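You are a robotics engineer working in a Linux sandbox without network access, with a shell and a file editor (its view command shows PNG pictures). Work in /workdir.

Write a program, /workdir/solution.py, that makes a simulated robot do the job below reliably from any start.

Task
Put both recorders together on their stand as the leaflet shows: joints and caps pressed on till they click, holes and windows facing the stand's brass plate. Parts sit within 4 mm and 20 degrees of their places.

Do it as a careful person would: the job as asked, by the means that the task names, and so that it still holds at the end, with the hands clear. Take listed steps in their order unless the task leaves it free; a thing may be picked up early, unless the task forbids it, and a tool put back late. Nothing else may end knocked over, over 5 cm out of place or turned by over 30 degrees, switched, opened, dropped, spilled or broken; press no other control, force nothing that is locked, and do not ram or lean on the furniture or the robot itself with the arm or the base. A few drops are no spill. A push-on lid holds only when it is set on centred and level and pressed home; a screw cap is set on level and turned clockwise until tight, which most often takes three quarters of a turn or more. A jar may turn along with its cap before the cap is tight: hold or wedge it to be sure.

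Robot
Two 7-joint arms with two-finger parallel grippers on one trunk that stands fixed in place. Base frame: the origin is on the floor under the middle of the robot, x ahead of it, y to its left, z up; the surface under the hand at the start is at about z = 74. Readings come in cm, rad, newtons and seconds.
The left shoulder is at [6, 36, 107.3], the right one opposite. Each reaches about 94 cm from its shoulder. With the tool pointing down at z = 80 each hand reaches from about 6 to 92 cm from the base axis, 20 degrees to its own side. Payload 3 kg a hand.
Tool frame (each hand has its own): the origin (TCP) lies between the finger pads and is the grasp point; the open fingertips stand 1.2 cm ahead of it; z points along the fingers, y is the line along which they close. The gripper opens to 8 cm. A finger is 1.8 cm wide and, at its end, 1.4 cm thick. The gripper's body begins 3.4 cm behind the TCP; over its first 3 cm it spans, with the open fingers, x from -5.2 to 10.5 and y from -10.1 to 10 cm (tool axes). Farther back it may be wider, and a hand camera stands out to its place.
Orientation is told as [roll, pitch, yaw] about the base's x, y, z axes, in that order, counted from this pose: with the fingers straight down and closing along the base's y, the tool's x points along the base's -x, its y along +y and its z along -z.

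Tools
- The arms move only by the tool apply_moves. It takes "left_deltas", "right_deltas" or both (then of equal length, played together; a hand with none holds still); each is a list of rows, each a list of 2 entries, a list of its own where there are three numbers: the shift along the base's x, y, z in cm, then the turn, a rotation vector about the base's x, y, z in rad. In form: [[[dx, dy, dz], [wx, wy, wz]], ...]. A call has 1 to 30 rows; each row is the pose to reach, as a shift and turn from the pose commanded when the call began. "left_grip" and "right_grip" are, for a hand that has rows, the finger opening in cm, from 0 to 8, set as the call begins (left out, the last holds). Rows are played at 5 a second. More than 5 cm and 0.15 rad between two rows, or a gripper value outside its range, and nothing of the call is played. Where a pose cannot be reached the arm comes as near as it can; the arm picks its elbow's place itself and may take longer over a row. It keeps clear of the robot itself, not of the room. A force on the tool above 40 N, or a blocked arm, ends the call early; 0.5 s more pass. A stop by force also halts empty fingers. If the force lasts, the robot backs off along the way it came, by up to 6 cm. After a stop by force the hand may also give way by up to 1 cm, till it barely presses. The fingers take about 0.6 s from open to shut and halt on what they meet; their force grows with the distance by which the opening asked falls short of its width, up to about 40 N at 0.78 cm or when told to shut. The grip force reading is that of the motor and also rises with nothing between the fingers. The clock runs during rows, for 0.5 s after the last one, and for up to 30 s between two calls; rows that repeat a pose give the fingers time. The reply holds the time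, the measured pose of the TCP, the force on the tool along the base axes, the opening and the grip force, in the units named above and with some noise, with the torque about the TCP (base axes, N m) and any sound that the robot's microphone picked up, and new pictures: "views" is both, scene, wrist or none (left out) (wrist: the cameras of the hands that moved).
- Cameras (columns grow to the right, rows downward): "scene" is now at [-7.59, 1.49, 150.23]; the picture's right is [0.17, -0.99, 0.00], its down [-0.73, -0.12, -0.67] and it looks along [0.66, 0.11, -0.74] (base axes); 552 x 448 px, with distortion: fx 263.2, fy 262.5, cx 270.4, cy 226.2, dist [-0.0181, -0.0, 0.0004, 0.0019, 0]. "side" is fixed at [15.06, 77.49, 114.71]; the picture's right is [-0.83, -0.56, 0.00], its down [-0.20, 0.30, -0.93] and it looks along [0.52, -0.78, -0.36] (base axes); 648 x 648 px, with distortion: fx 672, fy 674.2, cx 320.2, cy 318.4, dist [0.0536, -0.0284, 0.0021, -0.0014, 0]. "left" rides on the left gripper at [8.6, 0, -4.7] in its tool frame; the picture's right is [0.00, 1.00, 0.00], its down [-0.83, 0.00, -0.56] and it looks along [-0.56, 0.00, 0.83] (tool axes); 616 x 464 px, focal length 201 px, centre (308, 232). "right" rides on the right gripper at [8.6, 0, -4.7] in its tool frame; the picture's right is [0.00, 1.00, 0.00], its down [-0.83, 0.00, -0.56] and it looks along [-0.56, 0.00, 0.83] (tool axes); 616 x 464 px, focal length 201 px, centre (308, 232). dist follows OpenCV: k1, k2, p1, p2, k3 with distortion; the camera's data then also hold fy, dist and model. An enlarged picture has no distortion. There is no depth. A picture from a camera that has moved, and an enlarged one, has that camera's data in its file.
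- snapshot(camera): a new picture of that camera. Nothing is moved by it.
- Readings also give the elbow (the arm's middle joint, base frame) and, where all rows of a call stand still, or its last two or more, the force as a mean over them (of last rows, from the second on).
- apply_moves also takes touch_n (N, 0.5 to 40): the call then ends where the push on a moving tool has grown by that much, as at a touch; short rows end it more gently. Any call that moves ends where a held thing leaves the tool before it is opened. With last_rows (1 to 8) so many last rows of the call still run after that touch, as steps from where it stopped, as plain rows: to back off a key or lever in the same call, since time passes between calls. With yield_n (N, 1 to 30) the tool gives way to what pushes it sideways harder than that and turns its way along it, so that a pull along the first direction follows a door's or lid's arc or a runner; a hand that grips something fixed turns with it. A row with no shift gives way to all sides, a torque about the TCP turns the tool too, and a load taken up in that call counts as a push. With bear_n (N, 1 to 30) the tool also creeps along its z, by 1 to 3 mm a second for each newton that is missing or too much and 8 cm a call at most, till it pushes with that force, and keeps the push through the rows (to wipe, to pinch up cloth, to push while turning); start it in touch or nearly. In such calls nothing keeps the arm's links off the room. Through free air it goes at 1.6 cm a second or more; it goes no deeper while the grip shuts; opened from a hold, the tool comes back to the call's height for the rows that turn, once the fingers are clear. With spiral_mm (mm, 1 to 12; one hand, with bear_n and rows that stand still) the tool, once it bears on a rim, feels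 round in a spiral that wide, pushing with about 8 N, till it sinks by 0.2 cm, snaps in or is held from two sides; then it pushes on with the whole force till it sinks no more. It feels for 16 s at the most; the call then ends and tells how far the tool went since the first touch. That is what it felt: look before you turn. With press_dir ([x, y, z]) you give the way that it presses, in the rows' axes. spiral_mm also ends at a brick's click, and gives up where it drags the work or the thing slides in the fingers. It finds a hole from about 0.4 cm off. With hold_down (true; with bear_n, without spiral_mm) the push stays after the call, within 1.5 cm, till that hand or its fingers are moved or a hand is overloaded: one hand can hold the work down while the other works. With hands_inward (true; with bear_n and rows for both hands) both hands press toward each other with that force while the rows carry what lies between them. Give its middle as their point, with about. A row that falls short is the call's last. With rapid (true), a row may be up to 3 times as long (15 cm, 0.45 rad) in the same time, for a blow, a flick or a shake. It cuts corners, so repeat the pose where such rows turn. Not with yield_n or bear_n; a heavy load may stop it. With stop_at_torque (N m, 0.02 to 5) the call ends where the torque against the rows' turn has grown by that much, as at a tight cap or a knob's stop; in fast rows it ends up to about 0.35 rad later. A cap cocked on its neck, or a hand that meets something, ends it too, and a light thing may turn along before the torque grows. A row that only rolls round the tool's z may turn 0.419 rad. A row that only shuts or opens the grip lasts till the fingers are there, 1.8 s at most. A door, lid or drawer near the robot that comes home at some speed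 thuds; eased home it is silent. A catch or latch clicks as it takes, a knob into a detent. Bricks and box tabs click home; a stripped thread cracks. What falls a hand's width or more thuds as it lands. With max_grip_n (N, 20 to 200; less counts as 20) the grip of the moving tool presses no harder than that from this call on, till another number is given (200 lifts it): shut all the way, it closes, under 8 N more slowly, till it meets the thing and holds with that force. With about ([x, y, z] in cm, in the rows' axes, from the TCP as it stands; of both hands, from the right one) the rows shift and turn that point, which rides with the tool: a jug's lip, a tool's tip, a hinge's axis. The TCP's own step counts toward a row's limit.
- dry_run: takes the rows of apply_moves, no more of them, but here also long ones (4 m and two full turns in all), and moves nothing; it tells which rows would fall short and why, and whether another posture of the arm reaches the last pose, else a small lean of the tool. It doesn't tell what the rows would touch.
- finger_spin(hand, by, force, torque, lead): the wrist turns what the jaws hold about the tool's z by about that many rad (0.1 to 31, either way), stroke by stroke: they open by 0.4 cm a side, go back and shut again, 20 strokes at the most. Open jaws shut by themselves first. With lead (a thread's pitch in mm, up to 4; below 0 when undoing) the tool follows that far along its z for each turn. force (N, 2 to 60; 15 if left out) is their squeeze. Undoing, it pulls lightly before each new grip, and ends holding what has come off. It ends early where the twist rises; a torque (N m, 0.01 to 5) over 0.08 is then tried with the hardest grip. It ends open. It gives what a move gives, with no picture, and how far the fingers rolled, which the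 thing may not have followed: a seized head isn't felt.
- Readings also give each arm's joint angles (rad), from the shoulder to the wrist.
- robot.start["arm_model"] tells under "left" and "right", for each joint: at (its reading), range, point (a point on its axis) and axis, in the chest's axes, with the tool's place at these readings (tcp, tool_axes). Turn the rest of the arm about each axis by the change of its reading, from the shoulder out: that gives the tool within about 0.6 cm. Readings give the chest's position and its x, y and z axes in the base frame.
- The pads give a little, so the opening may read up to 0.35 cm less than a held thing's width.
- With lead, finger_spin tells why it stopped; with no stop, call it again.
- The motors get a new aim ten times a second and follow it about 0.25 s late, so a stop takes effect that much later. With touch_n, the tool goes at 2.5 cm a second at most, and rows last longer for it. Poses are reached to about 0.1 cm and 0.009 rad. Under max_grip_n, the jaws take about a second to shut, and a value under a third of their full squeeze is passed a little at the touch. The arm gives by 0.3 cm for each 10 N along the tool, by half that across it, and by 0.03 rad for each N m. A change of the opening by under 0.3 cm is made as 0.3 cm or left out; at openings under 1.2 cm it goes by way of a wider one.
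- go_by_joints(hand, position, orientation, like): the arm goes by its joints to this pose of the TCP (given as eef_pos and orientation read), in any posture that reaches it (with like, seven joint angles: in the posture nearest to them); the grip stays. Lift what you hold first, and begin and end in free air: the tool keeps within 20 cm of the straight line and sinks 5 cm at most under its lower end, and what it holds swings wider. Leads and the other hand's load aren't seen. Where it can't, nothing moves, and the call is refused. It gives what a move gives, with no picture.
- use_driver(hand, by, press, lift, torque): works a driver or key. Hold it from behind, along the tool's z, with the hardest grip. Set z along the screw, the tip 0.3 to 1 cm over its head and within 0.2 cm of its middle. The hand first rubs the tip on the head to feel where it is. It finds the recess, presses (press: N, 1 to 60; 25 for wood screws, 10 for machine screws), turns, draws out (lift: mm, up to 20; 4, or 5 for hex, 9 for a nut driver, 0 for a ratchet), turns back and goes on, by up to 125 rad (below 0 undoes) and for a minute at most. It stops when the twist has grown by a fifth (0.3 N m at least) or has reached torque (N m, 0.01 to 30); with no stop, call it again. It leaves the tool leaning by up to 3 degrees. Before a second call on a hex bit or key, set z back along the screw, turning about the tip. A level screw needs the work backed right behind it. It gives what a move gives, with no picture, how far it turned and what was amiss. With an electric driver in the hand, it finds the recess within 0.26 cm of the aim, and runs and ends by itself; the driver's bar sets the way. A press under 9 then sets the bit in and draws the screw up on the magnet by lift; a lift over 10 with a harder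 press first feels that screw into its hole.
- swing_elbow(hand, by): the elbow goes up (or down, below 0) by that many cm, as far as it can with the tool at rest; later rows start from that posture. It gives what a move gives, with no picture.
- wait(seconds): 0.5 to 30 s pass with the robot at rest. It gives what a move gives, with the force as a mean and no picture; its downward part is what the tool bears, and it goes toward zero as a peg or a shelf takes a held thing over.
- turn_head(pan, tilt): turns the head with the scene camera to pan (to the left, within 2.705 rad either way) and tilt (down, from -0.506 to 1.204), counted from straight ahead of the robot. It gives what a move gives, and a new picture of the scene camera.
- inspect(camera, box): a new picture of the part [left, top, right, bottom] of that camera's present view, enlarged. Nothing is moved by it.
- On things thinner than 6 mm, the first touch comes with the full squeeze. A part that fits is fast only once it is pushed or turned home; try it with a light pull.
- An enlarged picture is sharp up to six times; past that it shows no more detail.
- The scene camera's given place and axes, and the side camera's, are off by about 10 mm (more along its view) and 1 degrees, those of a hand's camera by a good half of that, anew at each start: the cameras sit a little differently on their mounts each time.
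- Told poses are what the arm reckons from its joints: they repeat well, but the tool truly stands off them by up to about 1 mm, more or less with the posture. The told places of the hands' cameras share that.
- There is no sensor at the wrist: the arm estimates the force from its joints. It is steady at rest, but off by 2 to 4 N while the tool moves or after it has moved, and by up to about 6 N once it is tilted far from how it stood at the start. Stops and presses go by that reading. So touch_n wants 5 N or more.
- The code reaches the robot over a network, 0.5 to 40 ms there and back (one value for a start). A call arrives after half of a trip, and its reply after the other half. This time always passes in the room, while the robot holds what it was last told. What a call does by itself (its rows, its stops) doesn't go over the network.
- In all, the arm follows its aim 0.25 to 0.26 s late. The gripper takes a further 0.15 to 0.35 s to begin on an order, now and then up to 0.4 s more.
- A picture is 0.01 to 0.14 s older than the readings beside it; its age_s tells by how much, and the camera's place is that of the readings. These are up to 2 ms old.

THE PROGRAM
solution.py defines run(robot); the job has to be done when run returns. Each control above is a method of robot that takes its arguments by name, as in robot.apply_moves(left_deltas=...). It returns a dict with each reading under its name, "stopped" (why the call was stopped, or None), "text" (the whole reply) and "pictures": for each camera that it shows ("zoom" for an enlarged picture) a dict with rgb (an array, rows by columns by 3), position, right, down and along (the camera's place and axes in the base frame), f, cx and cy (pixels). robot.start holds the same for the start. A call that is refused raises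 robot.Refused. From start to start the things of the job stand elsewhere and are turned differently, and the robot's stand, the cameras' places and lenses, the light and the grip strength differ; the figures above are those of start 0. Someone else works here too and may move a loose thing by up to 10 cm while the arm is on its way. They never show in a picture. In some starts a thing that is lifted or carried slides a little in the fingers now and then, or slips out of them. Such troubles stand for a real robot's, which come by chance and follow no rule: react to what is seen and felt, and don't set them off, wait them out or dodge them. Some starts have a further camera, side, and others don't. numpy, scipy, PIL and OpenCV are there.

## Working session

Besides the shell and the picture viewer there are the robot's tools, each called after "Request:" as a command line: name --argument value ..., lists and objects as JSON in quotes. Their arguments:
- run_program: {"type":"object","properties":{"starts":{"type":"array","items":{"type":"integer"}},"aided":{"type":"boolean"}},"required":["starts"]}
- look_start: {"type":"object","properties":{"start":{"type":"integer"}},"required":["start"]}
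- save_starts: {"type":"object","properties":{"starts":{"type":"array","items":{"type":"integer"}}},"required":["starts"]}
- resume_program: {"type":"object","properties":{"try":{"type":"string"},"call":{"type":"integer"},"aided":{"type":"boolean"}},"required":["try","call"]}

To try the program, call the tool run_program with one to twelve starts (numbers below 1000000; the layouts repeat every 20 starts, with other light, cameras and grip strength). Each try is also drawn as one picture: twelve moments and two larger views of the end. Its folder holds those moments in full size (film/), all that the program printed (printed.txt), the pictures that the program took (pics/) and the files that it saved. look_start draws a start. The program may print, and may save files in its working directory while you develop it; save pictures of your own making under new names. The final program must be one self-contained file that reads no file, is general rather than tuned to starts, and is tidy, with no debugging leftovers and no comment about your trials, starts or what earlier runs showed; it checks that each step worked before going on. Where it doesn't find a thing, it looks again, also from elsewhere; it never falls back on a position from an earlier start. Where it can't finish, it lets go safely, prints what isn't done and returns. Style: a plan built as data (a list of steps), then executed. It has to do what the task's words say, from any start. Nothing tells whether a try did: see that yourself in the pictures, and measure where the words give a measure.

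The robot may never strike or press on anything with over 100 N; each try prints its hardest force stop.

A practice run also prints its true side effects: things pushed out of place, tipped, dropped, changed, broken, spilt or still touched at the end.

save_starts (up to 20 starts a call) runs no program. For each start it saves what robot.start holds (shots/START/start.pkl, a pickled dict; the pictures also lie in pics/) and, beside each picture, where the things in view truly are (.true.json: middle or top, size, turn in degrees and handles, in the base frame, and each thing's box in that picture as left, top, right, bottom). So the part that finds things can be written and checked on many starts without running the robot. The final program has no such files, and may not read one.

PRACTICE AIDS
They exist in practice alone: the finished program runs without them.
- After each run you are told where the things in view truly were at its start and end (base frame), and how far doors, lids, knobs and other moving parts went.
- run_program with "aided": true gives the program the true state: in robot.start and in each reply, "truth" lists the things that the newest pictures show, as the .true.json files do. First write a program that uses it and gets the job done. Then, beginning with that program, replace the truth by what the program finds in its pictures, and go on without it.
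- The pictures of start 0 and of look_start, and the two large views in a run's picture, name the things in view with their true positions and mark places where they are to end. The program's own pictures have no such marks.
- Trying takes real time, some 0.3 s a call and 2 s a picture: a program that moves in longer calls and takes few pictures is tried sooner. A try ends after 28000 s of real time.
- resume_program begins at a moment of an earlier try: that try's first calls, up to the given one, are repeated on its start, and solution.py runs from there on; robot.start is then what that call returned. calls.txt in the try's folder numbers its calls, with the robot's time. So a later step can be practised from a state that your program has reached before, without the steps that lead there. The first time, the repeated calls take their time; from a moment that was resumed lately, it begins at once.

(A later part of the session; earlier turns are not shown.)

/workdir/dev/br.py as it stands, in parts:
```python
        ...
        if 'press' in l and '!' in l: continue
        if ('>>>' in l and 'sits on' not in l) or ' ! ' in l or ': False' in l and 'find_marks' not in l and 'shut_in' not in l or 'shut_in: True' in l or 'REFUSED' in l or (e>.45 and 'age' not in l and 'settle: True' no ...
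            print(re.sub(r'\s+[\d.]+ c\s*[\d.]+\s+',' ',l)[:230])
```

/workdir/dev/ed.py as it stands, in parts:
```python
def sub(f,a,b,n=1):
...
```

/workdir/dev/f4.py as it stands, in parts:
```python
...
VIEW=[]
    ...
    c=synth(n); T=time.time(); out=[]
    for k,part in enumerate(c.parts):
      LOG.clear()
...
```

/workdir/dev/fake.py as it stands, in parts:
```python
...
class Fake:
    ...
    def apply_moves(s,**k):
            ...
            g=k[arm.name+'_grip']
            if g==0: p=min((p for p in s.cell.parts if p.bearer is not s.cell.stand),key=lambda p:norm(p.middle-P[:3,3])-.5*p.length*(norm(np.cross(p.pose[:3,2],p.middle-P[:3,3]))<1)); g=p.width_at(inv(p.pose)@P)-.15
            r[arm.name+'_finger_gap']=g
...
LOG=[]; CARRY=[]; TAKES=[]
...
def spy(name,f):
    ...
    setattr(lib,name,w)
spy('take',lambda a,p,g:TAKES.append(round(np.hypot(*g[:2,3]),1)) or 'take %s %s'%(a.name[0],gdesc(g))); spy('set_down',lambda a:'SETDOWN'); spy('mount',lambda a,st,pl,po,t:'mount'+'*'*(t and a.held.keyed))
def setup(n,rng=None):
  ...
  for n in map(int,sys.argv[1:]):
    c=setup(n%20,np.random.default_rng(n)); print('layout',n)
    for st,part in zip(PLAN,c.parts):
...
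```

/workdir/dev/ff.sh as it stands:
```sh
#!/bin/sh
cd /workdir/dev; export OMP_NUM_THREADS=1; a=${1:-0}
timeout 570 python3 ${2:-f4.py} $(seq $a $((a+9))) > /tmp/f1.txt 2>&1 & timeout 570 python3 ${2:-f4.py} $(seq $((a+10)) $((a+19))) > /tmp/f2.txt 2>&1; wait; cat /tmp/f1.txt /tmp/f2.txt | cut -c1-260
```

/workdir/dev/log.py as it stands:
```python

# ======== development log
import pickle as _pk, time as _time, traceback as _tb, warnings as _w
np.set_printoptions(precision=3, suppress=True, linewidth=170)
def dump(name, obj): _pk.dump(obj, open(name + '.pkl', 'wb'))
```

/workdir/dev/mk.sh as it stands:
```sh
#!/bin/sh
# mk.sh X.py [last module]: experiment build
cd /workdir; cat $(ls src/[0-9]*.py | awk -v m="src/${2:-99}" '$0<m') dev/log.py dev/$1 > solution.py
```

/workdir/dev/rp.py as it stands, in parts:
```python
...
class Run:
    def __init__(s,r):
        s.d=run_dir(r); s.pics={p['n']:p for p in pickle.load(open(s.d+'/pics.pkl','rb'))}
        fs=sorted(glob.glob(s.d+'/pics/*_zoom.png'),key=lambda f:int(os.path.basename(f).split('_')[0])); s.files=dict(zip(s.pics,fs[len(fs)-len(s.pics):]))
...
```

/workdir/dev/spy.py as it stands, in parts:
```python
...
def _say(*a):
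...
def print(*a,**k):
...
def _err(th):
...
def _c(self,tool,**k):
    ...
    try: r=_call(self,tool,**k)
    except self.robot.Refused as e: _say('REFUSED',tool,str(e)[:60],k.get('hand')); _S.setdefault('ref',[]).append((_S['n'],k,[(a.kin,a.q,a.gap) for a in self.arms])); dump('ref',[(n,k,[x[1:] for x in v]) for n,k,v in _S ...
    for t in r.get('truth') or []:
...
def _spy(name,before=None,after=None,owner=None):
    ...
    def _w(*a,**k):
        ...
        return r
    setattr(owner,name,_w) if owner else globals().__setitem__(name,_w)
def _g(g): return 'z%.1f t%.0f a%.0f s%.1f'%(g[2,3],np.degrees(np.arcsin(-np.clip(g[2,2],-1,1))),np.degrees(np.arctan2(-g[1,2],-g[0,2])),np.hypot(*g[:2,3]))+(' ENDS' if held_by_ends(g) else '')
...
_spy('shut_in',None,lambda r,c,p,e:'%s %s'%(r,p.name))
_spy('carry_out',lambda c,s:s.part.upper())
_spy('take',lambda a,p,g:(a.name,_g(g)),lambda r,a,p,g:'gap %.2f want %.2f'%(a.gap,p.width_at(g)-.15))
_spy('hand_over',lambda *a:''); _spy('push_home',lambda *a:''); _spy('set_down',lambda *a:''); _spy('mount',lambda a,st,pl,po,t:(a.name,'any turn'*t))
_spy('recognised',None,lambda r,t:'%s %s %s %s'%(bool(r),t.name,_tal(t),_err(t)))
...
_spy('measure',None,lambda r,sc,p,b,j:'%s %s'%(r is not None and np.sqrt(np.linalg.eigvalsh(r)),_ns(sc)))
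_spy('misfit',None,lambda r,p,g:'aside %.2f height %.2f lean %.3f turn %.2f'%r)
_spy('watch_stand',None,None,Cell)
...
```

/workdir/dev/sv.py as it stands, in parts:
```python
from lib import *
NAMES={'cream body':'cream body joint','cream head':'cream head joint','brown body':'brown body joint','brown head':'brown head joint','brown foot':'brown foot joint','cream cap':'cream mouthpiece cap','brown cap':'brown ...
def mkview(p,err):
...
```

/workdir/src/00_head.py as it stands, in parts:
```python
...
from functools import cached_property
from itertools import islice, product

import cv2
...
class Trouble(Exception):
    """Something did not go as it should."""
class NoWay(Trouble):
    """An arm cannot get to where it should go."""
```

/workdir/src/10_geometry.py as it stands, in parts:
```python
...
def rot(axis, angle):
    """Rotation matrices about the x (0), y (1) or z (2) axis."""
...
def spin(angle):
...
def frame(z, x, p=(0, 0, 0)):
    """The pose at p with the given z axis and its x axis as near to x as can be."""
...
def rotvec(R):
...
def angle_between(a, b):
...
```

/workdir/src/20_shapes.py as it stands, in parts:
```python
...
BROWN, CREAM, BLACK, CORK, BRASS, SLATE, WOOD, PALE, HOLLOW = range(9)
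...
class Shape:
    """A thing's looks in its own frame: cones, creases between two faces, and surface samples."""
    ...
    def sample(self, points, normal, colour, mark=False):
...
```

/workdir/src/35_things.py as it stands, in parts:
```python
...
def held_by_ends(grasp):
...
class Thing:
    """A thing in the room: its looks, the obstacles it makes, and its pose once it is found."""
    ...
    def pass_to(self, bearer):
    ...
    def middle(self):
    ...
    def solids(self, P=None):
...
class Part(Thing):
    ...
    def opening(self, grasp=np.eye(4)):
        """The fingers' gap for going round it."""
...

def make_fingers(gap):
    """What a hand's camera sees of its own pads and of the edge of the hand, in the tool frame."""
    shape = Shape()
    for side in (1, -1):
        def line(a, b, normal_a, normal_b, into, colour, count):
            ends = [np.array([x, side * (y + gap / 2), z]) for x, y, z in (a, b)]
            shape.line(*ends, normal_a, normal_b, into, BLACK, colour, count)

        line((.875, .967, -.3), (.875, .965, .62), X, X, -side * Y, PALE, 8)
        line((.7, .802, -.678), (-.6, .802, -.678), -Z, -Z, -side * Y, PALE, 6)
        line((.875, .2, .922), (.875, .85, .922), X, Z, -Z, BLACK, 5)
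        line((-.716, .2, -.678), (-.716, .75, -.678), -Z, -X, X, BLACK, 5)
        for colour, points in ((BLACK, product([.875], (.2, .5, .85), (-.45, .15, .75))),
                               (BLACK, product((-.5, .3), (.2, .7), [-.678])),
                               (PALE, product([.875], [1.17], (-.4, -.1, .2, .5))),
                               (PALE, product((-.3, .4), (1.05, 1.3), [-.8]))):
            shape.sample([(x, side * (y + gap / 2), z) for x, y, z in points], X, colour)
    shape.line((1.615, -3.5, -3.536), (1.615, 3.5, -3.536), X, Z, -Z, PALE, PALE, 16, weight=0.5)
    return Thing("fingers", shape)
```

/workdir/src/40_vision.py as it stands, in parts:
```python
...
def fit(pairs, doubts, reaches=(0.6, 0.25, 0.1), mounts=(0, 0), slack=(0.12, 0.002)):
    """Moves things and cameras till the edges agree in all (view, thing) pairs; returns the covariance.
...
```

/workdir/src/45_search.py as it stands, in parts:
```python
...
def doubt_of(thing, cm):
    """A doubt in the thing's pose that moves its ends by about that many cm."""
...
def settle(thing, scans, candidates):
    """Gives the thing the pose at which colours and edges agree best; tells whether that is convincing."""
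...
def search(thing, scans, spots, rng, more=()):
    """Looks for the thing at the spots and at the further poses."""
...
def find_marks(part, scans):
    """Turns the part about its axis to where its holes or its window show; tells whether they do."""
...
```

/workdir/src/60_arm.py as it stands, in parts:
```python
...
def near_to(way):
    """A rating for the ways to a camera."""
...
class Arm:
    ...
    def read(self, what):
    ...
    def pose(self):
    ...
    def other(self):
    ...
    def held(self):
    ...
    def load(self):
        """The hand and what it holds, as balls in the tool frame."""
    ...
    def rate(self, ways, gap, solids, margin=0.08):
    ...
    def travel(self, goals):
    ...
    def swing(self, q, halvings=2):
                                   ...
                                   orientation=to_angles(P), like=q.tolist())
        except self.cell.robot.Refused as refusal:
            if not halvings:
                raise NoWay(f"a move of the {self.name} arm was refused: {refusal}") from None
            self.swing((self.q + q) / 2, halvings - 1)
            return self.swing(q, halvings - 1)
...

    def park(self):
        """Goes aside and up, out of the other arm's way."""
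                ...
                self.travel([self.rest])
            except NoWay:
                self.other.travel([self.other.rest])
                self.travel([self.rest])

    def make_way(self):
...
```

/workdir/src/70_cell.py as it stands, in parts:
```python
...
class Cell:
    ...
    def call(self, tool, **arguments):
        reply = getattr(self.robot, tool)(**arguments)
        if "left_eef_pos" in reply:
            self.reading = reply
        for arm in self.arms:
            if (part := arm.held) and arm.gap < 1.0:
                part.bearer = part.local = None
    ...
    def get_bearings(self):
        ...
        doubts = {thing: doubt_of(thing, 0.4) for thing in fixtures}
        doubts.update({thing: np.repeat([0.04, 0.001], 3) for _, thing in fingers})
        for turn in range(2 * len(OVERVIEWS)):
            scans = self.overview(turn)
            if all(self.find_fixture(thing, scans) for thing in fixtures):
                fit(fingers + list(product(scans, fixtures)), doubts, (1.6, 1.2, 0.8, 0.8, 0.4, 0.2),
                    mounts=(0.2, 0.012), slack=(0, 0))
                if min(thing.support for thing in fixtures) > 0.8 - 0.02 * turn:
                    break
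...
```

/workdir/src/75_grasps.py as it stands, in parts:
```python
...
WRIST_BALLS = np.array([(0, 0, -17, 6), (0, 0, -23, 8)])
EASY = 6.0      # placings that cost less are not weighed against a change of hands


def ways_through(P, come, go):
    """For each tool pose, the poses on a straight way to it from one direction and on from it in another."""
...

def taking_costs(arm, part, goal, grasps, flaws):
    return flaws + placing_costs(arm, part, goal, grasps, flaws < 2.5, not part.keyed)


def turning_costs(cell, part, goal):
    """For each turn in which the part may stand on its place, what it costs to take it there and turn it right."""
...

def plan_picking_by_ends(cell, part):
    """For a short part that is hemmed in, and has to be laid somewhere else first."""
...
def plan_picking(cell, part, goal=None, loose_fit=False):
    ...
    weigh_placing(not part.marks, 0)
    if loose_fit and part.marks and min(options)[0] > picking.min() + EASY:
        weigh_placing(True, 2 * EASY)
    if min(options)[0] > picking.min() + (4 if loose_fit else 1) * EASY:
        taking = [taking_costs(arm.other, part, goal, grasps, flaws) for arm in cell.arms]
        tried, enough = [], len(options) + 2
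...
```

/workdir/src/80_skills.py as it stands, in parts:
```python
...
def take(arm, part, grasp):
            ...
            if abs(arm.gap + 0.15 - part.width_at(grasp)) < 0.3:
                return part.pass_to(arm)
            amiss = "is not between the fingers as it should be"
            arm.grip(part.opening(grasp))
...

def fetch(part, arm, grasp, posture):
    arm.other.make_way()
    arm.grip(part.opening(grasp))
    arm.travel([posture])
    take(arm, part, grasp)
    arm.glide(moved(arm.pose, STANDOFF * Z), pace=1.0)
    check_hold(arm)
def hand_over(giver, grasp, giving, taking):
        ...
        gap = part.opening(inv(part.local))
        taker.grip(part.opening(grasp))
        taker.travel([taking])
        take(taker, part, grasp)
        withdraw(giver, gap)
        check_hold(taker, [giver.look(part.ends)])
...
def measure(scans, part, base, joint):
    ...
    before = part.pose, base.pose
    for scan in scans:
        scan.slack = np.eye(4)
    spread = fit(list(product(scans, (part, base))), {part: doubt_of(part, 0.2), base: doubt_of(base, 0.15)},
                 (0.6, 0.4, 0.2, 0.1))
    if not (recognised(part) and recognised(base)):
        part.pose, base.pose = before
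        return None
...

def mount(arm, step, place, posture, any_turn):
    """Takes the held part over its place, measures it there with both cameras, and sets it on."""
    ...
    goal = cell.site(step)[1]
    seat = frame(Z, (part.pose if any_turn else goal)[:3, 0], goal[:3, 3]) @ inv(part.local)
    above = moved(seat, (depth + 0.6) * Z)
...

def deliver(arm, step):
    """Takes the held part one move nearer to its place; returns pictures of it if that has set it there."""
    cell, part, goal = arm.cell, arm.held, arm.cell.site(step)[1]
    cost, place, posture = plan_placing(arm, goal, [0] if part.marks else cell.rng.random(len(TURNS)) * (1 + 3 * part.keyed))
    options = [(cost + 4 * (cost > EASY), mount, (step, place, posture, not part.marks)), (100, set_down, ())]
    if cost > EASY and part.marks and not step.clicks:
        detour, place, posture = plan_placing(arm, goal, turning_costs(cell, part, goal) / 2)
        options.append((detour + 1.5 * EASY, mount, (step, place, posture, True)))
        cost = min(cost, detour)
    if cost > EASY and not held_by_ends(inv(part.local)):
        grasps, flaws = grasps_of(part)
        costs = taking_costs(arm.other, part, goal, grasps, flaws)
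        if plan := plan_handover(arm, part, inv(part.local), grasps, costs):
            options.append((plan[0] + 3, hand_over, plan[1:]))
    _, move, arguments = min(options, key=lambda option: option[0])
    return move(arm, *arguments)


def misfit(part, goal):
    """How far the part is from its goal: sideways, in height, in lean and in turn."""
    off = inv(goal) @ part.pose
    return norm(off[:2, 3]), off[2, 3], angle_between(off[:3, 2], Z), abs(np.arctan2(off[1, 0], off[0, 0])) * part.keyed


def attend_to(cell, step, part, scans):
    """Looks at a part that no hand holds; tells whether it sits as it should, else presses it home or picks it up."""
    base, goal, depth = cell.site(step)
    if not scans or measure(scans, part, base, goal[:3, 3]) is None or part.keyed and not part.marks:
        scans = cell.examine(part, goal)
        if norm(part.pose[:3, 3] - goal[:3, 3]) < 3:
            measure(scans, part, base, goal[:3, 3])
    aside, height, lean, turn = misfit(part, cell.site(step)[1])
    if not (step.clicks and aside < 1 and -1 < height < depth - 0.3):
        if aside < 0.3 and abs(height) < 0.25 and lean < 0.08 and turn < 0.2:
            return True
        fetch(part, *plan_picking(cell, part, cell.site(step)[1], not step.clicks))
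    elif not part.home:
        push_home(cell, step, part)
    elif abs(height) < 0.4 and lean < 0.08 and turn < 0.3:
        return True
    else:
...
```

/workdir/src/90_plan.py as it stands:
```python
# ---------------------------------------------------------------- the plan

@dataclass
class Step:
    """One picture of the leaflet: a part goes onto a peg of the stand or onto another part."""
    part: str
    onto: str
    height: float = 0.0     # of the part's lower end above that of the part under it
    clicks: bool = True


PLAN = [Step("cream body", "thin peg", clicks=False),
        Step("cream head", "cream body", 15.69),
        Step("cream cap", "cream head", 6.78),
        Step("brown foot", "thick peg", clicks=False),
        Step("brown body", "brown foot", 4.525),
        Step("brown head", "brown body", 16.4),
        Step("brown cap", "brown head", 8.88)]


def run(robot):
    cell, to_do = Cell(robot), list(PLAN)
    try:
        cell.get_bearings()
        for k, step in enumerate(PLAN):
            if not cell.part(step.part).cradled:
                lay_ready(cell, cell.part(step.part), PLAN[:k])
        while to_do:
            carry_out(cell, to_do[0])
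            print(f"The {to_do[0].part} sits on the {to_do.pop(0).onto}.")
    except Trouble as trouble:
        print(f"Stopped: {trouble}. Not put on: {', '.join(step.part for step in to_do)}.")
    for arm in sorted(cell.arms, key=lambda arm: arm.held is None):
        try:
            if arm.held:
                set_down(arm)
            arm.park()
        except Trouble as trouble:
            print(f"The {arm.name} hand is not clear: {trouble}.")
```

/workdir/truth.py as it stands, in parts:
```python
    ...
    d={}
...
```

```bash
cd /workdir/dev; cat > /tmp/y.py <<'E'
from fake import *
import re,glob
out=[]
for n in range(20):
    c=setup(n); p=-c.stand.pose[:3,1]
    out.append('%d:(%.0f,%.0f) %.0f'%(n,*c.stand.middle[:2],np.degrees(np.arctan2(-p[1],-p[0]))))
print(*out)
for d in sorted(glob.glob('/workdir/runs/02[1-6]_*')):
    try: P=pickle.load(open(d+'/pics.pkl','rb'))
    except Exception as e: continue
    s=[p['truth']['recorder stand'] for p in P if 'recorder stand' in p['truth']]
    if s and norm(np.subtract(s[0]['centre'],s[-1]['centre']))>.3: print(d[-12:],s[0]['centre'],s[0]['yaw'],s[-1]['centre'],s[-1]['yaw'])
E
PYTHONPATH=. python3 /tmp/y.py; cat sv.py | head -20; cat rp.py | cut -c1-200; cat lib.py | head -5
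```

```text
from lib import *
NAMES={'cream body':'cream body joint','cream head':'cream head joint','brown body':'brown body joint','brown head':'brown head joint','brown foot':'brown foot joint','cream cap':'cream mouthpiece cap','brown cap':'brown mouthpiece cap','stand':'recorder stand','sopranino board':'sopranino parts board','descant board':'descant parts board'}
def mkview(p,err):
    v=View(dict(rgb=p['rgb'],f=p['f'],cx=p['centre'][0]+.5,cy=p['centre'][1]+.5),p['told'],err); v.screens=[(None,s) for s in p['screens']]; return v
def true_pose(thing,t):
    c=np.array(t['centre']); a=np.radians(t['yaw'])
    if not isinstance(thing,Part): return pose(rot(2,a),[c[0],c[1],74])
    return pose(rot(2,a)@rot(0,np.radians(t['tilt'])*-1)@rot(2,-np.pi/2),c)@shift(z=-thing.length/2)
def world(tr):
    tr={t['name']:t for t in tr} if isinstance(tr,list) else tr
    things=[make_stand()]+make_boards()+make_parts()
    for th in things: th.pose=true_pose(th,tr[NAMES[th.name]]) if NAMES[th.name] in tr else None
    return things
SURVEYS=sorted(glob.glob('/workdir/runs/01[345]_*/survey.pkl'))
"""rebuild scans of a logged run"""
from sv import *
import os
def run_dir(r): return sorted(glob.glob('/workdir/runs/'+r+'*'))[0] if not os.path.isdir('/workdir/runs/'+r) else '/workdir/runs/'+r
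class Run:
    def __init__(s,r):
        s.d=run_dir(r); s.pics={p['n']:p for p in pickle.load(open(s.d+'/pics.pkl','rb'))}
        fs=sorted(glob.glob(s.d+'/pics/*_zoom.png'),key=lambda f:int(os.path.basename(f).split('_')[0])); s.files=dict(zip(s.pics,fs[len(fs)-len(s.pics):]))
        s.stand,s.boards,s.parts=make_stand(),make_boards(),make_parts(); s.things=[s.stand,*s.boards,*s.parts]; s.by={t.name:t for t in s.things}
    def state(s,n):
        for k,(P,m,b) in s.pics[n]['things'].items(): s.by[k].pose=P; s.by[k].marks=m
    def white(s,arm): return next(p['white'] for p in s.pics.values() if p['arm']==arm and p['white'] is not None)
    def err(s,arm): return [p['error'] for p in s.pics.values() if p['arm']==arm][-1].copy()
    def scan(s,n,bare=False):
        p=s.pics[n]; rgb=np.array(Image.open(s.files[n]).convert('RGB'))
        v=Scan(dict(rgb=rgb,f=p['f'],cx=p['centre'][0]+.5,cy=p['centre'][1]+.5),p['told'],s.err(p['arm']),p['white'] if p['white'] is not None else s.white(p['arm']))
        v.screens=[(s.by.get(o),b) for o,b in p['screens'] if not (bare and o)]; v.n=n; return v
    def show(s,ns,cols=2,w=616,state=True,things=None):
        ims=[]
        for n in ns:
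            if state: s.state(n)
            im=overlay(s.scan(n),[t for t in things or s.things if t.pose is not None]); cv2.putText(im,str(n),(4,14),0,.5,(255,255,0)); ims.append(im)
        sheet(ims,cols=cols,w=w)
if __name__=='__main__':
    Run(sys.argv[1]).show([int(a) for a in sys.argv[2:]],cols=2 if len(sys.argv)<7 else 3,w=616 if len(sys.argv)<7 else 500)
import glob,pickle,sys,time,warnings
warnings.simplefilter('ignore')
for _f in sorted(glob.glob('/workdir/src/[0-9]*.py')): exec(compile(open(_f).read(),_f,'exec'))
from PIL import Image
np.set_printoptions(precision=3,suppress=True,linewidth=170)Traceback (most recent call last):
  File "/tmp/y.py", line 1, in <module>
    from fake import *
  File "/workdir/dev/fake.py", line 2, in <module>
    from sv import *
  File "/workdir/dev/sv.py", line 1, in <module>
    from lib import *
  File "/workdir/dev/lib.py", line 3, in <module>
    for _f in sorted(glob.glob('/workdir/src/[0-9]*.py')): exec(compile(open(_f).read(),_f,'exec'))
                                                           ~~~~^^^^^^^^^^^^^^^^^^^^^^^^^^^^^^^^^^^^
  File "/workdir/src/00_head.py", line 6, in <module>
    import cv2
ModuleNotFoundError: No module named 'cv2'
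```

```bash
cd /workdir/dev; cp /tmp/y.py y1.py; python3 y1.py
```

```text
0:(57,9) 35 1:(71,5) 123 2:(76,2) 74 3:(59,8) 90 4:(63,1) -148 5:(65,1) 76 6:(56,-7) 67 7:(58,7) 96 8:(67,8) 9 9:(60,-2) 71 10:(70,-5) -38 11:(70,-3) 50 12:(67,-12) 109 13:(71,3) -156 14:(58,5) -67 15:(70,-7) -178 16:(58,3) 94 17:(65,3) 70 18:(64,-4) -65 19:(60,-1) -124
022_start110 [69.6, -5.0, 76.9] -128.0 [62.1, -4.2, 76.9] -128.0
```

```bash
cd /workdir/dev; cat > y2.py <<'E'
import re,glob,collections,numpy as np
S=collections.defaultdict(list)
for d in sorted(glob.glob('/workdir/runs/02[456]_*')):
    L=open(d+'/log.txt').read().split('\n')
    for k,l in enumerate(L):
        if 'measure:' in l and 'recognised' in L[k-1] and 'recognised' in L[k-2]:
            for role,x in (('base',L[k-1]),('part',L[k-2])):
                m=re.search(r'recognised: (\w+) ([a-z ]+) (\d+)/(\d+) (\d+)/(\d+) (\d+)/(\d+)',x); v=list(map(int,m.groups()[2:]))
                S[role,m.group(2)].append(sum(v[::2])/(sum(v[1::2])+2))
for k,v in sorted(S.items()): print(k,len(v),np.round(np.sort(v)[:5],2),np.round(np.median(v),2))
E
python3 y2.py; cp -r ../src /workdir/dev/src_026
```

```text
('base', 'brown body') 68 [0.86 0.86 0.86 0.87 0.89] 0.96
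('base', 'brown foot') 62 [0.88 0.89 0.89 0.91 0.91] 0.97
('base', 'brown head') 56 [0.75 0.83 0.84 0.85 0.85] 0.93
('base', 'cream body') 60 [0.93 0.93 0.93 0.94 0.94] 0.97
('base', 'cream head') 61 [0.86 0.87 0.88 0.89 0.89] 0.95
('base', 'stand') 170 [0.21 0.22 0.23 0.23 0.49] 0.97
('part', 'brown body') 62 [0.9  0.92 0.93 0.93 0.94] 0.97
('part', 'brown cap') 56 [0.75 0.78 0.78 0.8  0.81] 0.94
('part', 'brown foot') 85 [0.95 0.96 0.96 0.96 0.96] 0.98
('part', 'brown head') 68 [0.91 0.91 0.92 0.93 0.93] 0.96
('part', 'cream body') 85 [0.91 0.92 0.92 0.93 0.93] 0.98
('part', 'cream cap') 61 [0.87 0.89 0.9  0.9  0.9 ] 0.97
('part', 'cream head') 60 [0.9  0.9  0.9  0.91 0.93] 0.96
```

```bash
cd /workdir/dev; cat > e1.py <<'E'
from ed import sub
import re
# --- fingers model
s=open('/workdir/src/35_things.py').read()
a=s.index('def make_fingers')
s=s[:a]+'''def make_fingers(gap):
    """What a hand's camera sees of its own pads and of the edge of the hand, in the tool frame."""
    shape = Shape()
    for side in (1, -1):
        def placed(points):
            return np.array([(x, side * (y + gap / 2), z) for x, y, z in points])

        for *ends, normal_a, normal_b, into, colour, count in (
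                ((.925, .948, -.3), (.925, .946, .62), X, X, -side * Y, PALE, 8),
                ((.75, .783, -.678), (-.55, .783, -.678), -Z, -Z, -side * Y, PALE, 6),
                ((.925, .18, .922), (.925, .83, .922), X, Z, -Z, BLACK, 5),
                ((-.666, .18, -.678), (-.666, .73, -.678), -Z, -X, X, BLACK, 5)):
            shape.line(*placed(ends), normal_a, normal_b, into, BLACK, colour, count)
        for colour, points in ((BLACK, product([.925], (.18, .48, .83), (-.45, .15, .75))),
                               (BLACK, product((-.45, .35), (.18, .68), [-.678])),
                               (PALE, product([.925], [1.15], (-.4, -.1, .2, .5))),
                               (PALE, product((-.25, .45), (1.03, 1.28), [-.8]))):
            shape.sample(placed(points), X, colour)
    shape.line((1.665, -3.5, -3.536), (1.665, 3.5, -3.536), X, Z, -Z, PALE, PALE, 16, weight=0.5)
    return Thing("fingers", shape)

'''
open('/workdir/src/35_things.py','w').write(s)
# --- calibration
sub('70','''        doubts.update({thing: np.repeat([0.04, 0.001], 3) for _, thing in fingers})
''','''        doubts.update({thing: np.zeros(6) for _, thing in fingers})
''')
sub('70','''                fit(fingers + list(product(scans, fixtures)), doubts, (1.6, 1.2, 0.8, 0.8, 0.4, 0.2),
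                    mounts=(0.2, 0.012), slack=(0, 0))
''','''                self.arms[1].park()
                from_rest = [arm.look(self.stand.middle, 20) for arm in self.arms]
                fit(fingers + list(product(scans + from_rest, fixtures)), doubts, (1.6, 1.2, 0.8, 0.8, 0.4, 0.2),
                    mounts=(0.2, 0.012), slack=(0.05, 0.0015))
''')
sub('70','''        reply = getattr(self.robot, tool)(**arguments)
''','''        try:
            reply = getattr(self.robot, tool)(**arguments)
        except self.robot.Refused as refusal:
            raise NoWay(f"{tool} was refused: {refusal}") from None
''')
sub('60','''        except self.cell.robot.Refused as refusal:
            if not halvings:
                raise NoWay(f"a move of the {self.name} arm was refused: {refusal}") from None
''','''        except NoWay:
            if not halvings:
                raise
''')
# --- grasps
s=open('/workdir/src/75_grasps.py').read()
a=s.index('def turning_costs'); b=s.index('def plan_picking_by_ends')
s=s[:a]+'''def plan_turning(cell, part, angle):
    """For a part on its peg: how much of the angle one stroke can do, the arm, the grasp and the posture before it."""
    grasps, flaws = grasps_of(part)
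    centred = norm(grasps[:, :2, 3], axis=1) < 0.01
    grasps, flaws, backs = grasps[centred], flaws[centred], pose(p=np.outer(-BACK, Z))
    for stroke in angle / (abs(angle) // STROKE + np.arange(1, 4)):
        P = part.pose @ spin(np.linspace(0, stroke, 13)) @ grasps[:, None]
        ways = np.concatenate([P[:, :1] @ backs, P, P[:, -1:] @ backs[::-1]], 1)
        ratings = [arm.rate(ways, part.opening(), cell.solids(part), 0.3) for arm in cell.arms]
        if min(costs.min() for costs, _ in ratings) < 2 * EASY:
            break
    return stroke, *cheapest(cell, grasps, [(costs + flaws, starts) for costs, starts in ratings], f"the {part.name}")


'''+s[b:]
open('/workdir/src/75_grasps.py','w').write(s)
sub('75','''EASY = 6.0      # placings that cost less are not weighed against a change of hands
''','''EASY = 6.0      # placings that cost less are not weighed against a change of hands
STROKE = 1.8    # the most that a hand turns a part on its peg in one go
TURNING = 4 * (np.arange(len(TURNS)) > 0) + angle_between(TURNS[:, :3, 0], X)  # the costs of doing each turn there
''')
sub('75','''    if loose_fit and part.marks and min(options)[0] > picking.min() + EASY:
        weigh_placing(True, 2 * EASY)
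''','''    if loose_fit and part.marks and min(options)[0] > picking.min() + EASY:
        weigh_placing(True, TURNING.max())
''')
sub('75','(4 if loose_fit else 1) * EASY','(3 if loose_fit else 1) * EASY')
# --- skills
sub('80','''                return part.pass_to(arm)
''','''                return
''')
sub('80','''def fetch(part, arm, grasp, posture):
    arm.other.make_way()
    arm.grip(part.opening(grasp))
    arm.travel([posture])
    take(arm, part, grasp)
    arm.glide(''','''def reach_for(part, arm, grasp, posture):
    arm.grip(part.opening(grasp))
    arm.travel([posture])
    take(arm, part, grasp)


def fetch(part, arm, grasp, posture):
    arm.other.make_way()
    reach_for(part, arm, grasp, posture)
    part.pass_to(arm)
    arm.glide(''')
sub('80','''        taker.grip(part.opening(grasp))
        taker.travel([taking])
        take(taker, part, grasp)
''','''        reach_for(part, taker, grasp, taking)
        part.pass_to(taker)
''')
sub('80','''    for scan in scans:
        scan.slack = np.eye(4)
    spread = fit(list(product(scans, (part, base))), {part: doubt_of(part, 0.2), base: doubt_of(base, 0.15)},
                 (0.6, 0.4, 0.2, 0.1))
    if not (recognised(part) and recognised(base)):
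''','''    for doubt, wider in ((0.15, ()), (0.5, (1.6, 1.2))):
        part.pose, base.pose = before
        for scan in scans:
            scan.slack = np.eye(4)
        spread = fit(list(product(scans, (part, base))), {part: doubt_of(part, 0.2), base: doubt_of(base, doubt)},
                     (*wider, 0.6, 0.4, 0.2, 0.1))
        if base.support > 0.8:
            break
    if not (recognised(part) and recognised(base) and base.support > 0.7):
''')
sub('80','def mount(arm, step, place, posture, any_turn):','def mount(arm, step, place, posture):')
sub('80','(part.pose if any_turn else goal)[:3, 0]','(place if part.marks else part.pose)[:3, 0]')
s=open('/workdir/src/80_skills.py').read()
a=s.index('def deliver')
s=s[:a]+'''def deliver(arm, step):
    """Takes the held part one move nearer to its place; returns pictures of it if that has set it there."""
    cell, part, goal = arm.cell, arm.held, arm.cell.site(step)[1]
    if part.marks:
        extras = [0] if step.clicks else TURNING
    else:
        extras = cell.rng.random(len(TURNS)) * (1 + 3 * (part.keyed and step.clicks))
    cost, place, posture = plan_placing(arm, goal, extras)
    options = [(cost + 4 * (cost > EASY), mount, (step, place, posture)), (100, set_down, ())]
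    if cost > (1 if step.clicks else 3) * EASY and not held_by_ends(inv(part.local)):
        grasps, flaws = grasps_of(part)
        costs = taking_costs(arm.other, part, goal, grasps, flaws, part.keyed and step.clicks)
        if plan := plan_handover(arm, part, inv(part.local), grasps, costs):
            options.append((plan[0] + 3, hand_over, plan[1:]))
    _, move, arguments = min(options, key=lambda option: option[0])
    return move(arm, *arguments)


def misfit(part, goal):
    """How far the part is from its goal: sideways, in height and in lean."""
    off = inv(goal) @ part.pose
    return norm(off[:2, 3]), off[2, 3], angle_between(off[:3, 2], Z)


def attend_to(cell, step, part, scans):
    """Looks at a part that no hand holds; tells whether it sits as it should, else presses it home or picks it up."""
    base, goal, depth = cell.site(step)
    if not scans or measure(scans, part, base, goal[:3, 3]) is None:
        scans = cell.examine(part, goal)
        if norm(part.pose[:3, 3] - goal[:3, 3]) < 3:
            measure(scans, part, base, goal[:3, 3])
    aside, height, lean = misfit(part, cell.site(step)[1])
    if not (step.clicks and aside < 1 and -1 < height < depth - 0.3):
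        if aside < 0.3 and abs(height) < 0.25 and lean < 0.08:
            return True
        fetch(part, *plan_picking(cell, part, cell.site(step)[1], not step.clicks))
    elif not part.home:
        push_home(cell, step, part)
    elif abs(height) < 0.4 and lean < 0.08:
        return True
    else:
        raise Trouble(f"the {part.name} does not sit as it should")
    return False


def look_at_marks(cell, parts):
    """Looks at the parts that stand on one peg, from further sides till all their holes and windows have shown."""
    front, ends = parts[0].pose[:3, 0], np.vstack([part.ends for part in parts])
    arm = min(cell.arms, key=lambda arm: norm(arm.kin.shoulder - ends[0] - 20 * front))
    arm.other.make_way()
    unseen, in_place = list(parts), False
    for turn in np.array([0, 1, -1]) * (0.7 if parts[0].marks else 2.1):
        arm.bring_camera([*(part.middle for part in unseen), *ends], 19 + 0.5 * np.ptp(ends[:, 2]),
                         near_to(rot(2, turn) @ front + 0.4 * Z))
        for part in list(unseen):
            P, known, scans = part.pose, part.marks, [cell.close_up(arm, part)]
            part.marks = False
            in_place |= (settled := settle(part, scans, [P]))
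            if settled and find_marks(part, scans) and not (known and angle_between(P[:3, 0], part.pose[:3, 0]) > 0.7):
                P, known = frame(P[:3, 2], part.pose[:3, 0], P[:3, 3]), True
                unseen.remove(part)
            part.pose, part.marks = P, known
        if not unseen:
            return
    if not in_place:
        raise Trouble(f"the {parts[0].name} is not seen in its place")


def turn_on_peg(cell, parts, angle):
    """Turns the parts that stand on one peg by the angle, or by as much of it as one stroke does."""
    longest = max(parts, key=lambda part: part.length)
    stroke, arm, grasp, posture = plan_turning(cell, longest, angle)
    arm.other.make_way()
    reach_for(longest, arm, grasp, posture)
    before = arm.pose
    arm.glide(pose(rot(2, stroke) @ before[:3, :3], before[:3, 3]))
    for part in parts:
        part.pose = part.pose @ spin(rotvec(arm.pose[:3, :3] @ before[:3, :3].T)[2])
    withdraw(arm, longest.opening())


# ---------------------------------------------------------------- the kinds of steps

def lay_ready(cell, step):
    """Lays the part on a free place if those that are put on before it would shut it in where it is."""
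    part = cell.part(step.part)
    earlier = list(takewhile(lambda other: other.part != step.part, (other for other in PLAN if other.onto)))
    for _ in range(5):
        try:
            if not part.bearer:
                cell.examine(part)
                if not shut_in(cell, part, earlier):
                    return
                fetch(part, *plan_picking(cell, part))
            set_down(part.bearer)
        except Trouble as trouble:
            print(f"{part.name}: {trouble}")
    if part.bearer:
        raise Trouble(f"the {part.name} could not be laid ready")


def put_on(cell, step):
    """Works at the part till it is seen to sit in its place; a hold that keeps failing is given up."""
    part, scans, troubles, with_this_hold = cell.part(step.part), None, 0, 0
    for _ in range(40):
        try:
            if part.bearer:
                scans = deliver(part.bearer, step) if with_this_hold < 3 else set_down(part.bearer)
            elif attend_to(cell, step, part, scans):
                return cell.note_done(step)
            else:
                scans, with_this_hold = None, 0
        except Trouble as trouble:
            print(f"{part.name}: {trouble}")
            scans, troubles, with_this_hold = None, troubles + 1, with_this_hold + bool(part.bearer)
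            if troubles > 10:
                break
    raise Trouble(f"the {part.name} could not be put on the {step.onto}")


def face_plate(cell, step):
    """Turns the part on its peg, with all that is joined to it, till holes and window face the brass plate."""
    middle = cell.part(step.part).middle
    parts = [part for part in cell.parts if part.keyed and part.bearer is cell.stand and norm((part.middle - middle)[:2]) < 2]
    for _ in range(10):
        try:
            look_at_marks(cell, parts)
            turns = [np.arctan2(-part.local[0, 0], -part.local[1, 0]) for part in parts if part.marks]
            angle = turns[0] + np.ptp([0]) if turns else STROKE - 0.1
            if turns and abs(angle) < 0.1:
                return
            turn_on_peg(cell, parts, angle)
        except Trouble as trouble:
            print(f"{step.part}: {trouble}")
    raise Trouble(f"the {step.part} could not be turned to face the plate")

'''
open('/workdir/src/80_skills.py','w').write(s)
sub('80','''            turns = [np.arctan2(-part.local[0, 0], -part.local[1, 0]) for part in parts if part.marks]
            angle = turns[0] + np.ptp([0]) if turns else STROKE - 0.1
            if turns and abs(angle) < 0.1:
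                return
            turn_on_peg(cell, parts, angle)
''','''            wanted = [np.arctan2(-part.local[0, 0], -part.local[1, 0]) for part in parts if part.marks]
            angle = (min(wanted) + max(wanted)) / 2 if wanted else STROKE - 0.1
            if abs(angle) > 0.1:
                turn_on_peg(cell, parts, angle)
            elif max(map(abs, wanted)) < 0.33:
                return
''')
sub('75','''def taking_costs(arm, part, goal, grasps, flaws):
    return flaws + placing_costs(arm, part, goal, grasps, flaws < 2.5, not part.keyed)
''','''def taking_costs(arm, part, goal, grasps, flaws, turn_matters):
    return flaws + placing_costs(arm, part, goal, grasps, flaws < 2.5, not turn_matters)
''')
sub('75','taking_costs(arm.other, part, goal, grasps, flaws) for','taking_costs(arm.other, part, goal, grasps, flaws, part.keyed and not loose_fit) for')
sub('00','from itertools import islice, product\n','from itertools import islice, product, takewhile\nfrom typing import Callable\n')
open('/workdir/src/90_plan.py','w').write('''
# ---------------------------------------------------------------- the plan

@dataclass
class Step:
    """Something to do with a part; where it is put on, the leaflet tells onto which peg or other part."""
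    action: Callable
    part: str
    onto: str = ""
    height: float = 0.0     # of the part's lower end above that of the part under it
    clicks: bool = True

    def __str__(self):
        return f"{self.action.__name__.replace('_', ' ')} ({self.part})"


PLAN = [Step(lay_ready, "cream cap"),
        Step(lay_ready, "brown foot"),
        Step(lay_ready, "brown cap"),
        Step(put_on, "cream body", "thin peg", clicks=False),
        Step(face_plate, "cream body"),
        Step(put_on, "cream head", "cream body", 15.69),
        Step(put_on, "cream cap", "cream head", 6.78),
        Step(put_on, "brown foot", "thick peg", clicks=False),
        Step(face_plate, "brown foot"),
        Step(put_on, "brown body", "brown foot", 4.525),
        Step(face_plate, "brown body"),
        Step(put_on, "brown head", "brown body", 16.4),
        Step(put_on, "brown cap", "brown head", 8.88),
        Step(face_plate, "cream body"),
        Step(face_plate, "brown body")]


def run(robot):
    cell, to_do = Cell(robot), list(PLAN)
    try:
        cell.get_bearings()
        while to_do:
            to_do[0].action(cell, to_do[0])
            print(f"Done: {to_do.pop(0)}.")
    except Trouble as trouble:
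        print(f"Stopped: {trouble}. Not done: {', '.join(map(str, to_do))}.")
    for arm in sorted(cell.arms, key=lambda arm: arm.held is None):
        try:
            if arm.held:
                set_down(arm)
            arm.park()
        except Trouble as trouble:
            print(f"The {arm.name} hand is not clear: {trouble}.")
''')
# --- dev tools
sub('/workdir/dev/spy.py',"_spy('carry_out',lambda c,s:s.part.upper())","""_spy('put_on',lambda c,s:s.part.upper()); _spy('face_plate',lambda c,s:s.part.upper()); _spy('lay_ready',lambda c,s:s.part.upper())
_spy('turn_on_peg',lambda c,ps,a:'%.0f'%np.degrees(a)); _spy('plan_turning',None,lambda r,*a:'%.0f'%np.degrees(r[0]))
_spy('look_at_marks',None,lambda r,c,ps:' | '.join('%s %s %.0f %s'%(p.name,p.marks,np.degrees(np.arctan2(p.local[0,0],-p.local[1,0])),_err(p)) for p in ps))
for _s in PLAN: _s.action=globals()[_s.action.__name__]""")
sub('/workdir/dev/spy.py',"    setattr(owner,name,_w) if owner","    _w.__name__=name\n    setattr(owner,name,_w) if owner")
sub('/workdir/dev/spy.py',"lambda a,st,pl,po,t:(a.name,'any turn'*t)","lambda a,st,pl,po:(a.name,'turn %.0f'%np.degrees(angle_between(pl[:3,0],a.cell.site(st)[1][:3,0])))")
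sub('/workdir/dev/spy.py',"lean %.3f turn %.2f'","lean %.3f'")
sub('/workdir/dev/spy.py',"except self.robot.Refused as e: _say('REFUSED',tool,str(e)[:60]","except NoWay as e: _say('REFUSED',tool,str(e)[:90]")
sub('/workdir/dev/br.py',"'sits on' not in l","'Done:' not in l")
sub('/workdir/dev/fake.py',"lambda a,st,pl,po,t:'mount'+'*'*(t and a.held.keyed))","lambda a,st,pl,po:'mount'+'*'*int(a.held.keyed and angle_between(pl[:3,0],a.cell.site(st)[1][:3,0])>.1))\nspy('turn_on_peg',lambda c,ps,a:'TURN %.0f'%np.degrees(a)); lib.look_at_marks=lambda c,ps:None")
sub('/workdir/dev/fake.py',"(p for p in s.cell.parts if p.bearer is not s.cell.stand)","(p for p in s.cell.parts if p.bearer is not s.cell.stand or any(f.name=='turn_on_peg' for f in __import__('traceback').extract_stack()))")
s=open('/workdir/dev/f4.py').read()
a=s.index("    for k,part in enumerate(c.parts):"); b=s.index("    print('layout'")
s=s[:a]+'''    for k,st in enumerate(PLAN):
      part=c.part(st.part); LOG.clear(); t0=time.time()
      if k>=13:
        d=c.rng.choice([-.3,.3])
        for p in c.parts:
          if p.name[:5]==part.name[:5]: p.pose=p.pose@spin(d)
      try: st.action(c,st)
      except Trouble as e:
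        out.append('  !! %s'%e)
        if st.onto: part.bearer=None; part.pose=c.site(st)[1]; part.pass_to(c.stand)
      if len(LOG)>2 or time.time()-t0>8 or k<13 and LOG and not st.onto: out.append('  [%s] '%st+', '.join(l if l[:4]!='take' else l[:6]+'E'*('ENDS' in l) for l in LOG)+' t %.1f'%(time.time()-t0))
'''+s[b:].replace("'VIEW|","'TURN|VIEW|")
open('/workdir/dev/f4.py','w').write(s)
E
python3 e1.py && time sh ff.sh 20
```

```text
layout 20 [67. -8.] yaw 154 calls 232 t 30   [face plate (cream body)] TURN -105, take r, TURN -52, take r t 1.6
layout 21 [70.  4.] yaw 68 calls 256 t 35   [face plate (cream body)] TURN 75, take l t 0.8
layout 22 [63. -8.] yaw -114 calls 208 t 24
layout 23 [71. -7.] yaw 45 calls 276 t 33   [lay ready (brown foot)] take l, SETDOWN t 3.3   [face plate (cream body)] TURN 60, take l t 0.8   [face plate (brown foot)] TURN 90, take r t 0.4
layout 24 [66.  1.] yaw -34 calls 226 t 28
layout 25 [59. -6.] yaw 133 calls 205 t 28
layout 26 [63. -9.] yaw -97 calls 217 t 19   [face plate (brown foot)] TURN 165, take l, TURN 82, take l t 0.7
layout 27 [65. -8.] yaw 135 calls 247 t 30   [face plate (cream body)] TURN -135, take r, TURN -67, take r t 1.4
layout 28 [75.  5.] yaw -68 calls 193 t 23
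layout 29 [68.  0.] yaw 87 calls 267 t 40   [lay ready (brown cap)] take r, SETDOWN t 5.1   [face plate (cream body)] TURN 75, take l t 0.7
Counter({0.0: 102, 0.2: 11, 0.5: 3, 0.8: 1})
carry: min x [-22. -22. -21. -19. -15.] max z [29. 32. 38. 41. 41. 45.] |y| [17. 30. 33. 39.]
layout 30 [67. -8.] yaw 109 calls 315 t 38   [face plate (cream body)] TURN 105, take l, TURN 52, take l t 1.6   [face plate (brown foot)] TURN -120, take r, TURN -60, take r t 0.8
layout 31 [60.  3.] yaw 149 calls 229 t 27   [face plate (cream body)] TURN -120, take l, TURN -60, take l t 1.6
layout 32 [69. -2.] yaw 148 calls 230 t 27   [face plate (cream body)] TURN -120, take r, TURN -60, take r t 1.4
layout 33 [69.  8.] yaw -144 calls 200 t 25   [face plate (cream body)] TURN -45, take l t 0.9
layout 34 [75. -5.] yaw 104 calls 294 t 33   [face plate (cream body)] TURN 105, take r, TURN 52, take r t 1.6   [face plate (brown foot)] TURN -30, take r t 0.4
layout 35 [67.  9.] yaw 111 calls 270 t 34   [face plate (cream body)] TURN 105, take l, TURN 52, take l t 1.6
layout 36 [66.  8.] yaw 165 calls 235 t 29   [face plate (cream body)] TURN -105, take l, TURN -52, take l t 1.6
layout 37 [71. -9.] yaw -98 calls 208 t 20   [face plate (brown foot)] TURN 75, take l t 0.4
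layout 38 [63.  4.] yaw 99 calls 269 t 33   [face plate (cream body)] TURN 105, take l, TURN 52, take l t 1.5
layout 39 [69. -7.] yaw -91 calls 191 t 24
Counter({0.0: 115, 0.2: 11, 0.8: 1})
carry: min x [-24. -22. -21. -19. -15.] max z [29. 33. 38. 41. 42. 44.] |y| [18. 30. 33. 39.]
real	4m55.542s
user	9m26.412s
sys	0m15.232s
```

```bash
cd /workdir; sed -i 's/^STROKE = 1.8 /STROKE = 2.0 /' src/75_grasps.py; sh dev/mk.sh spy.py; python3 -c "import solution" && rm -f log.txt
```

```text
(no output)
```

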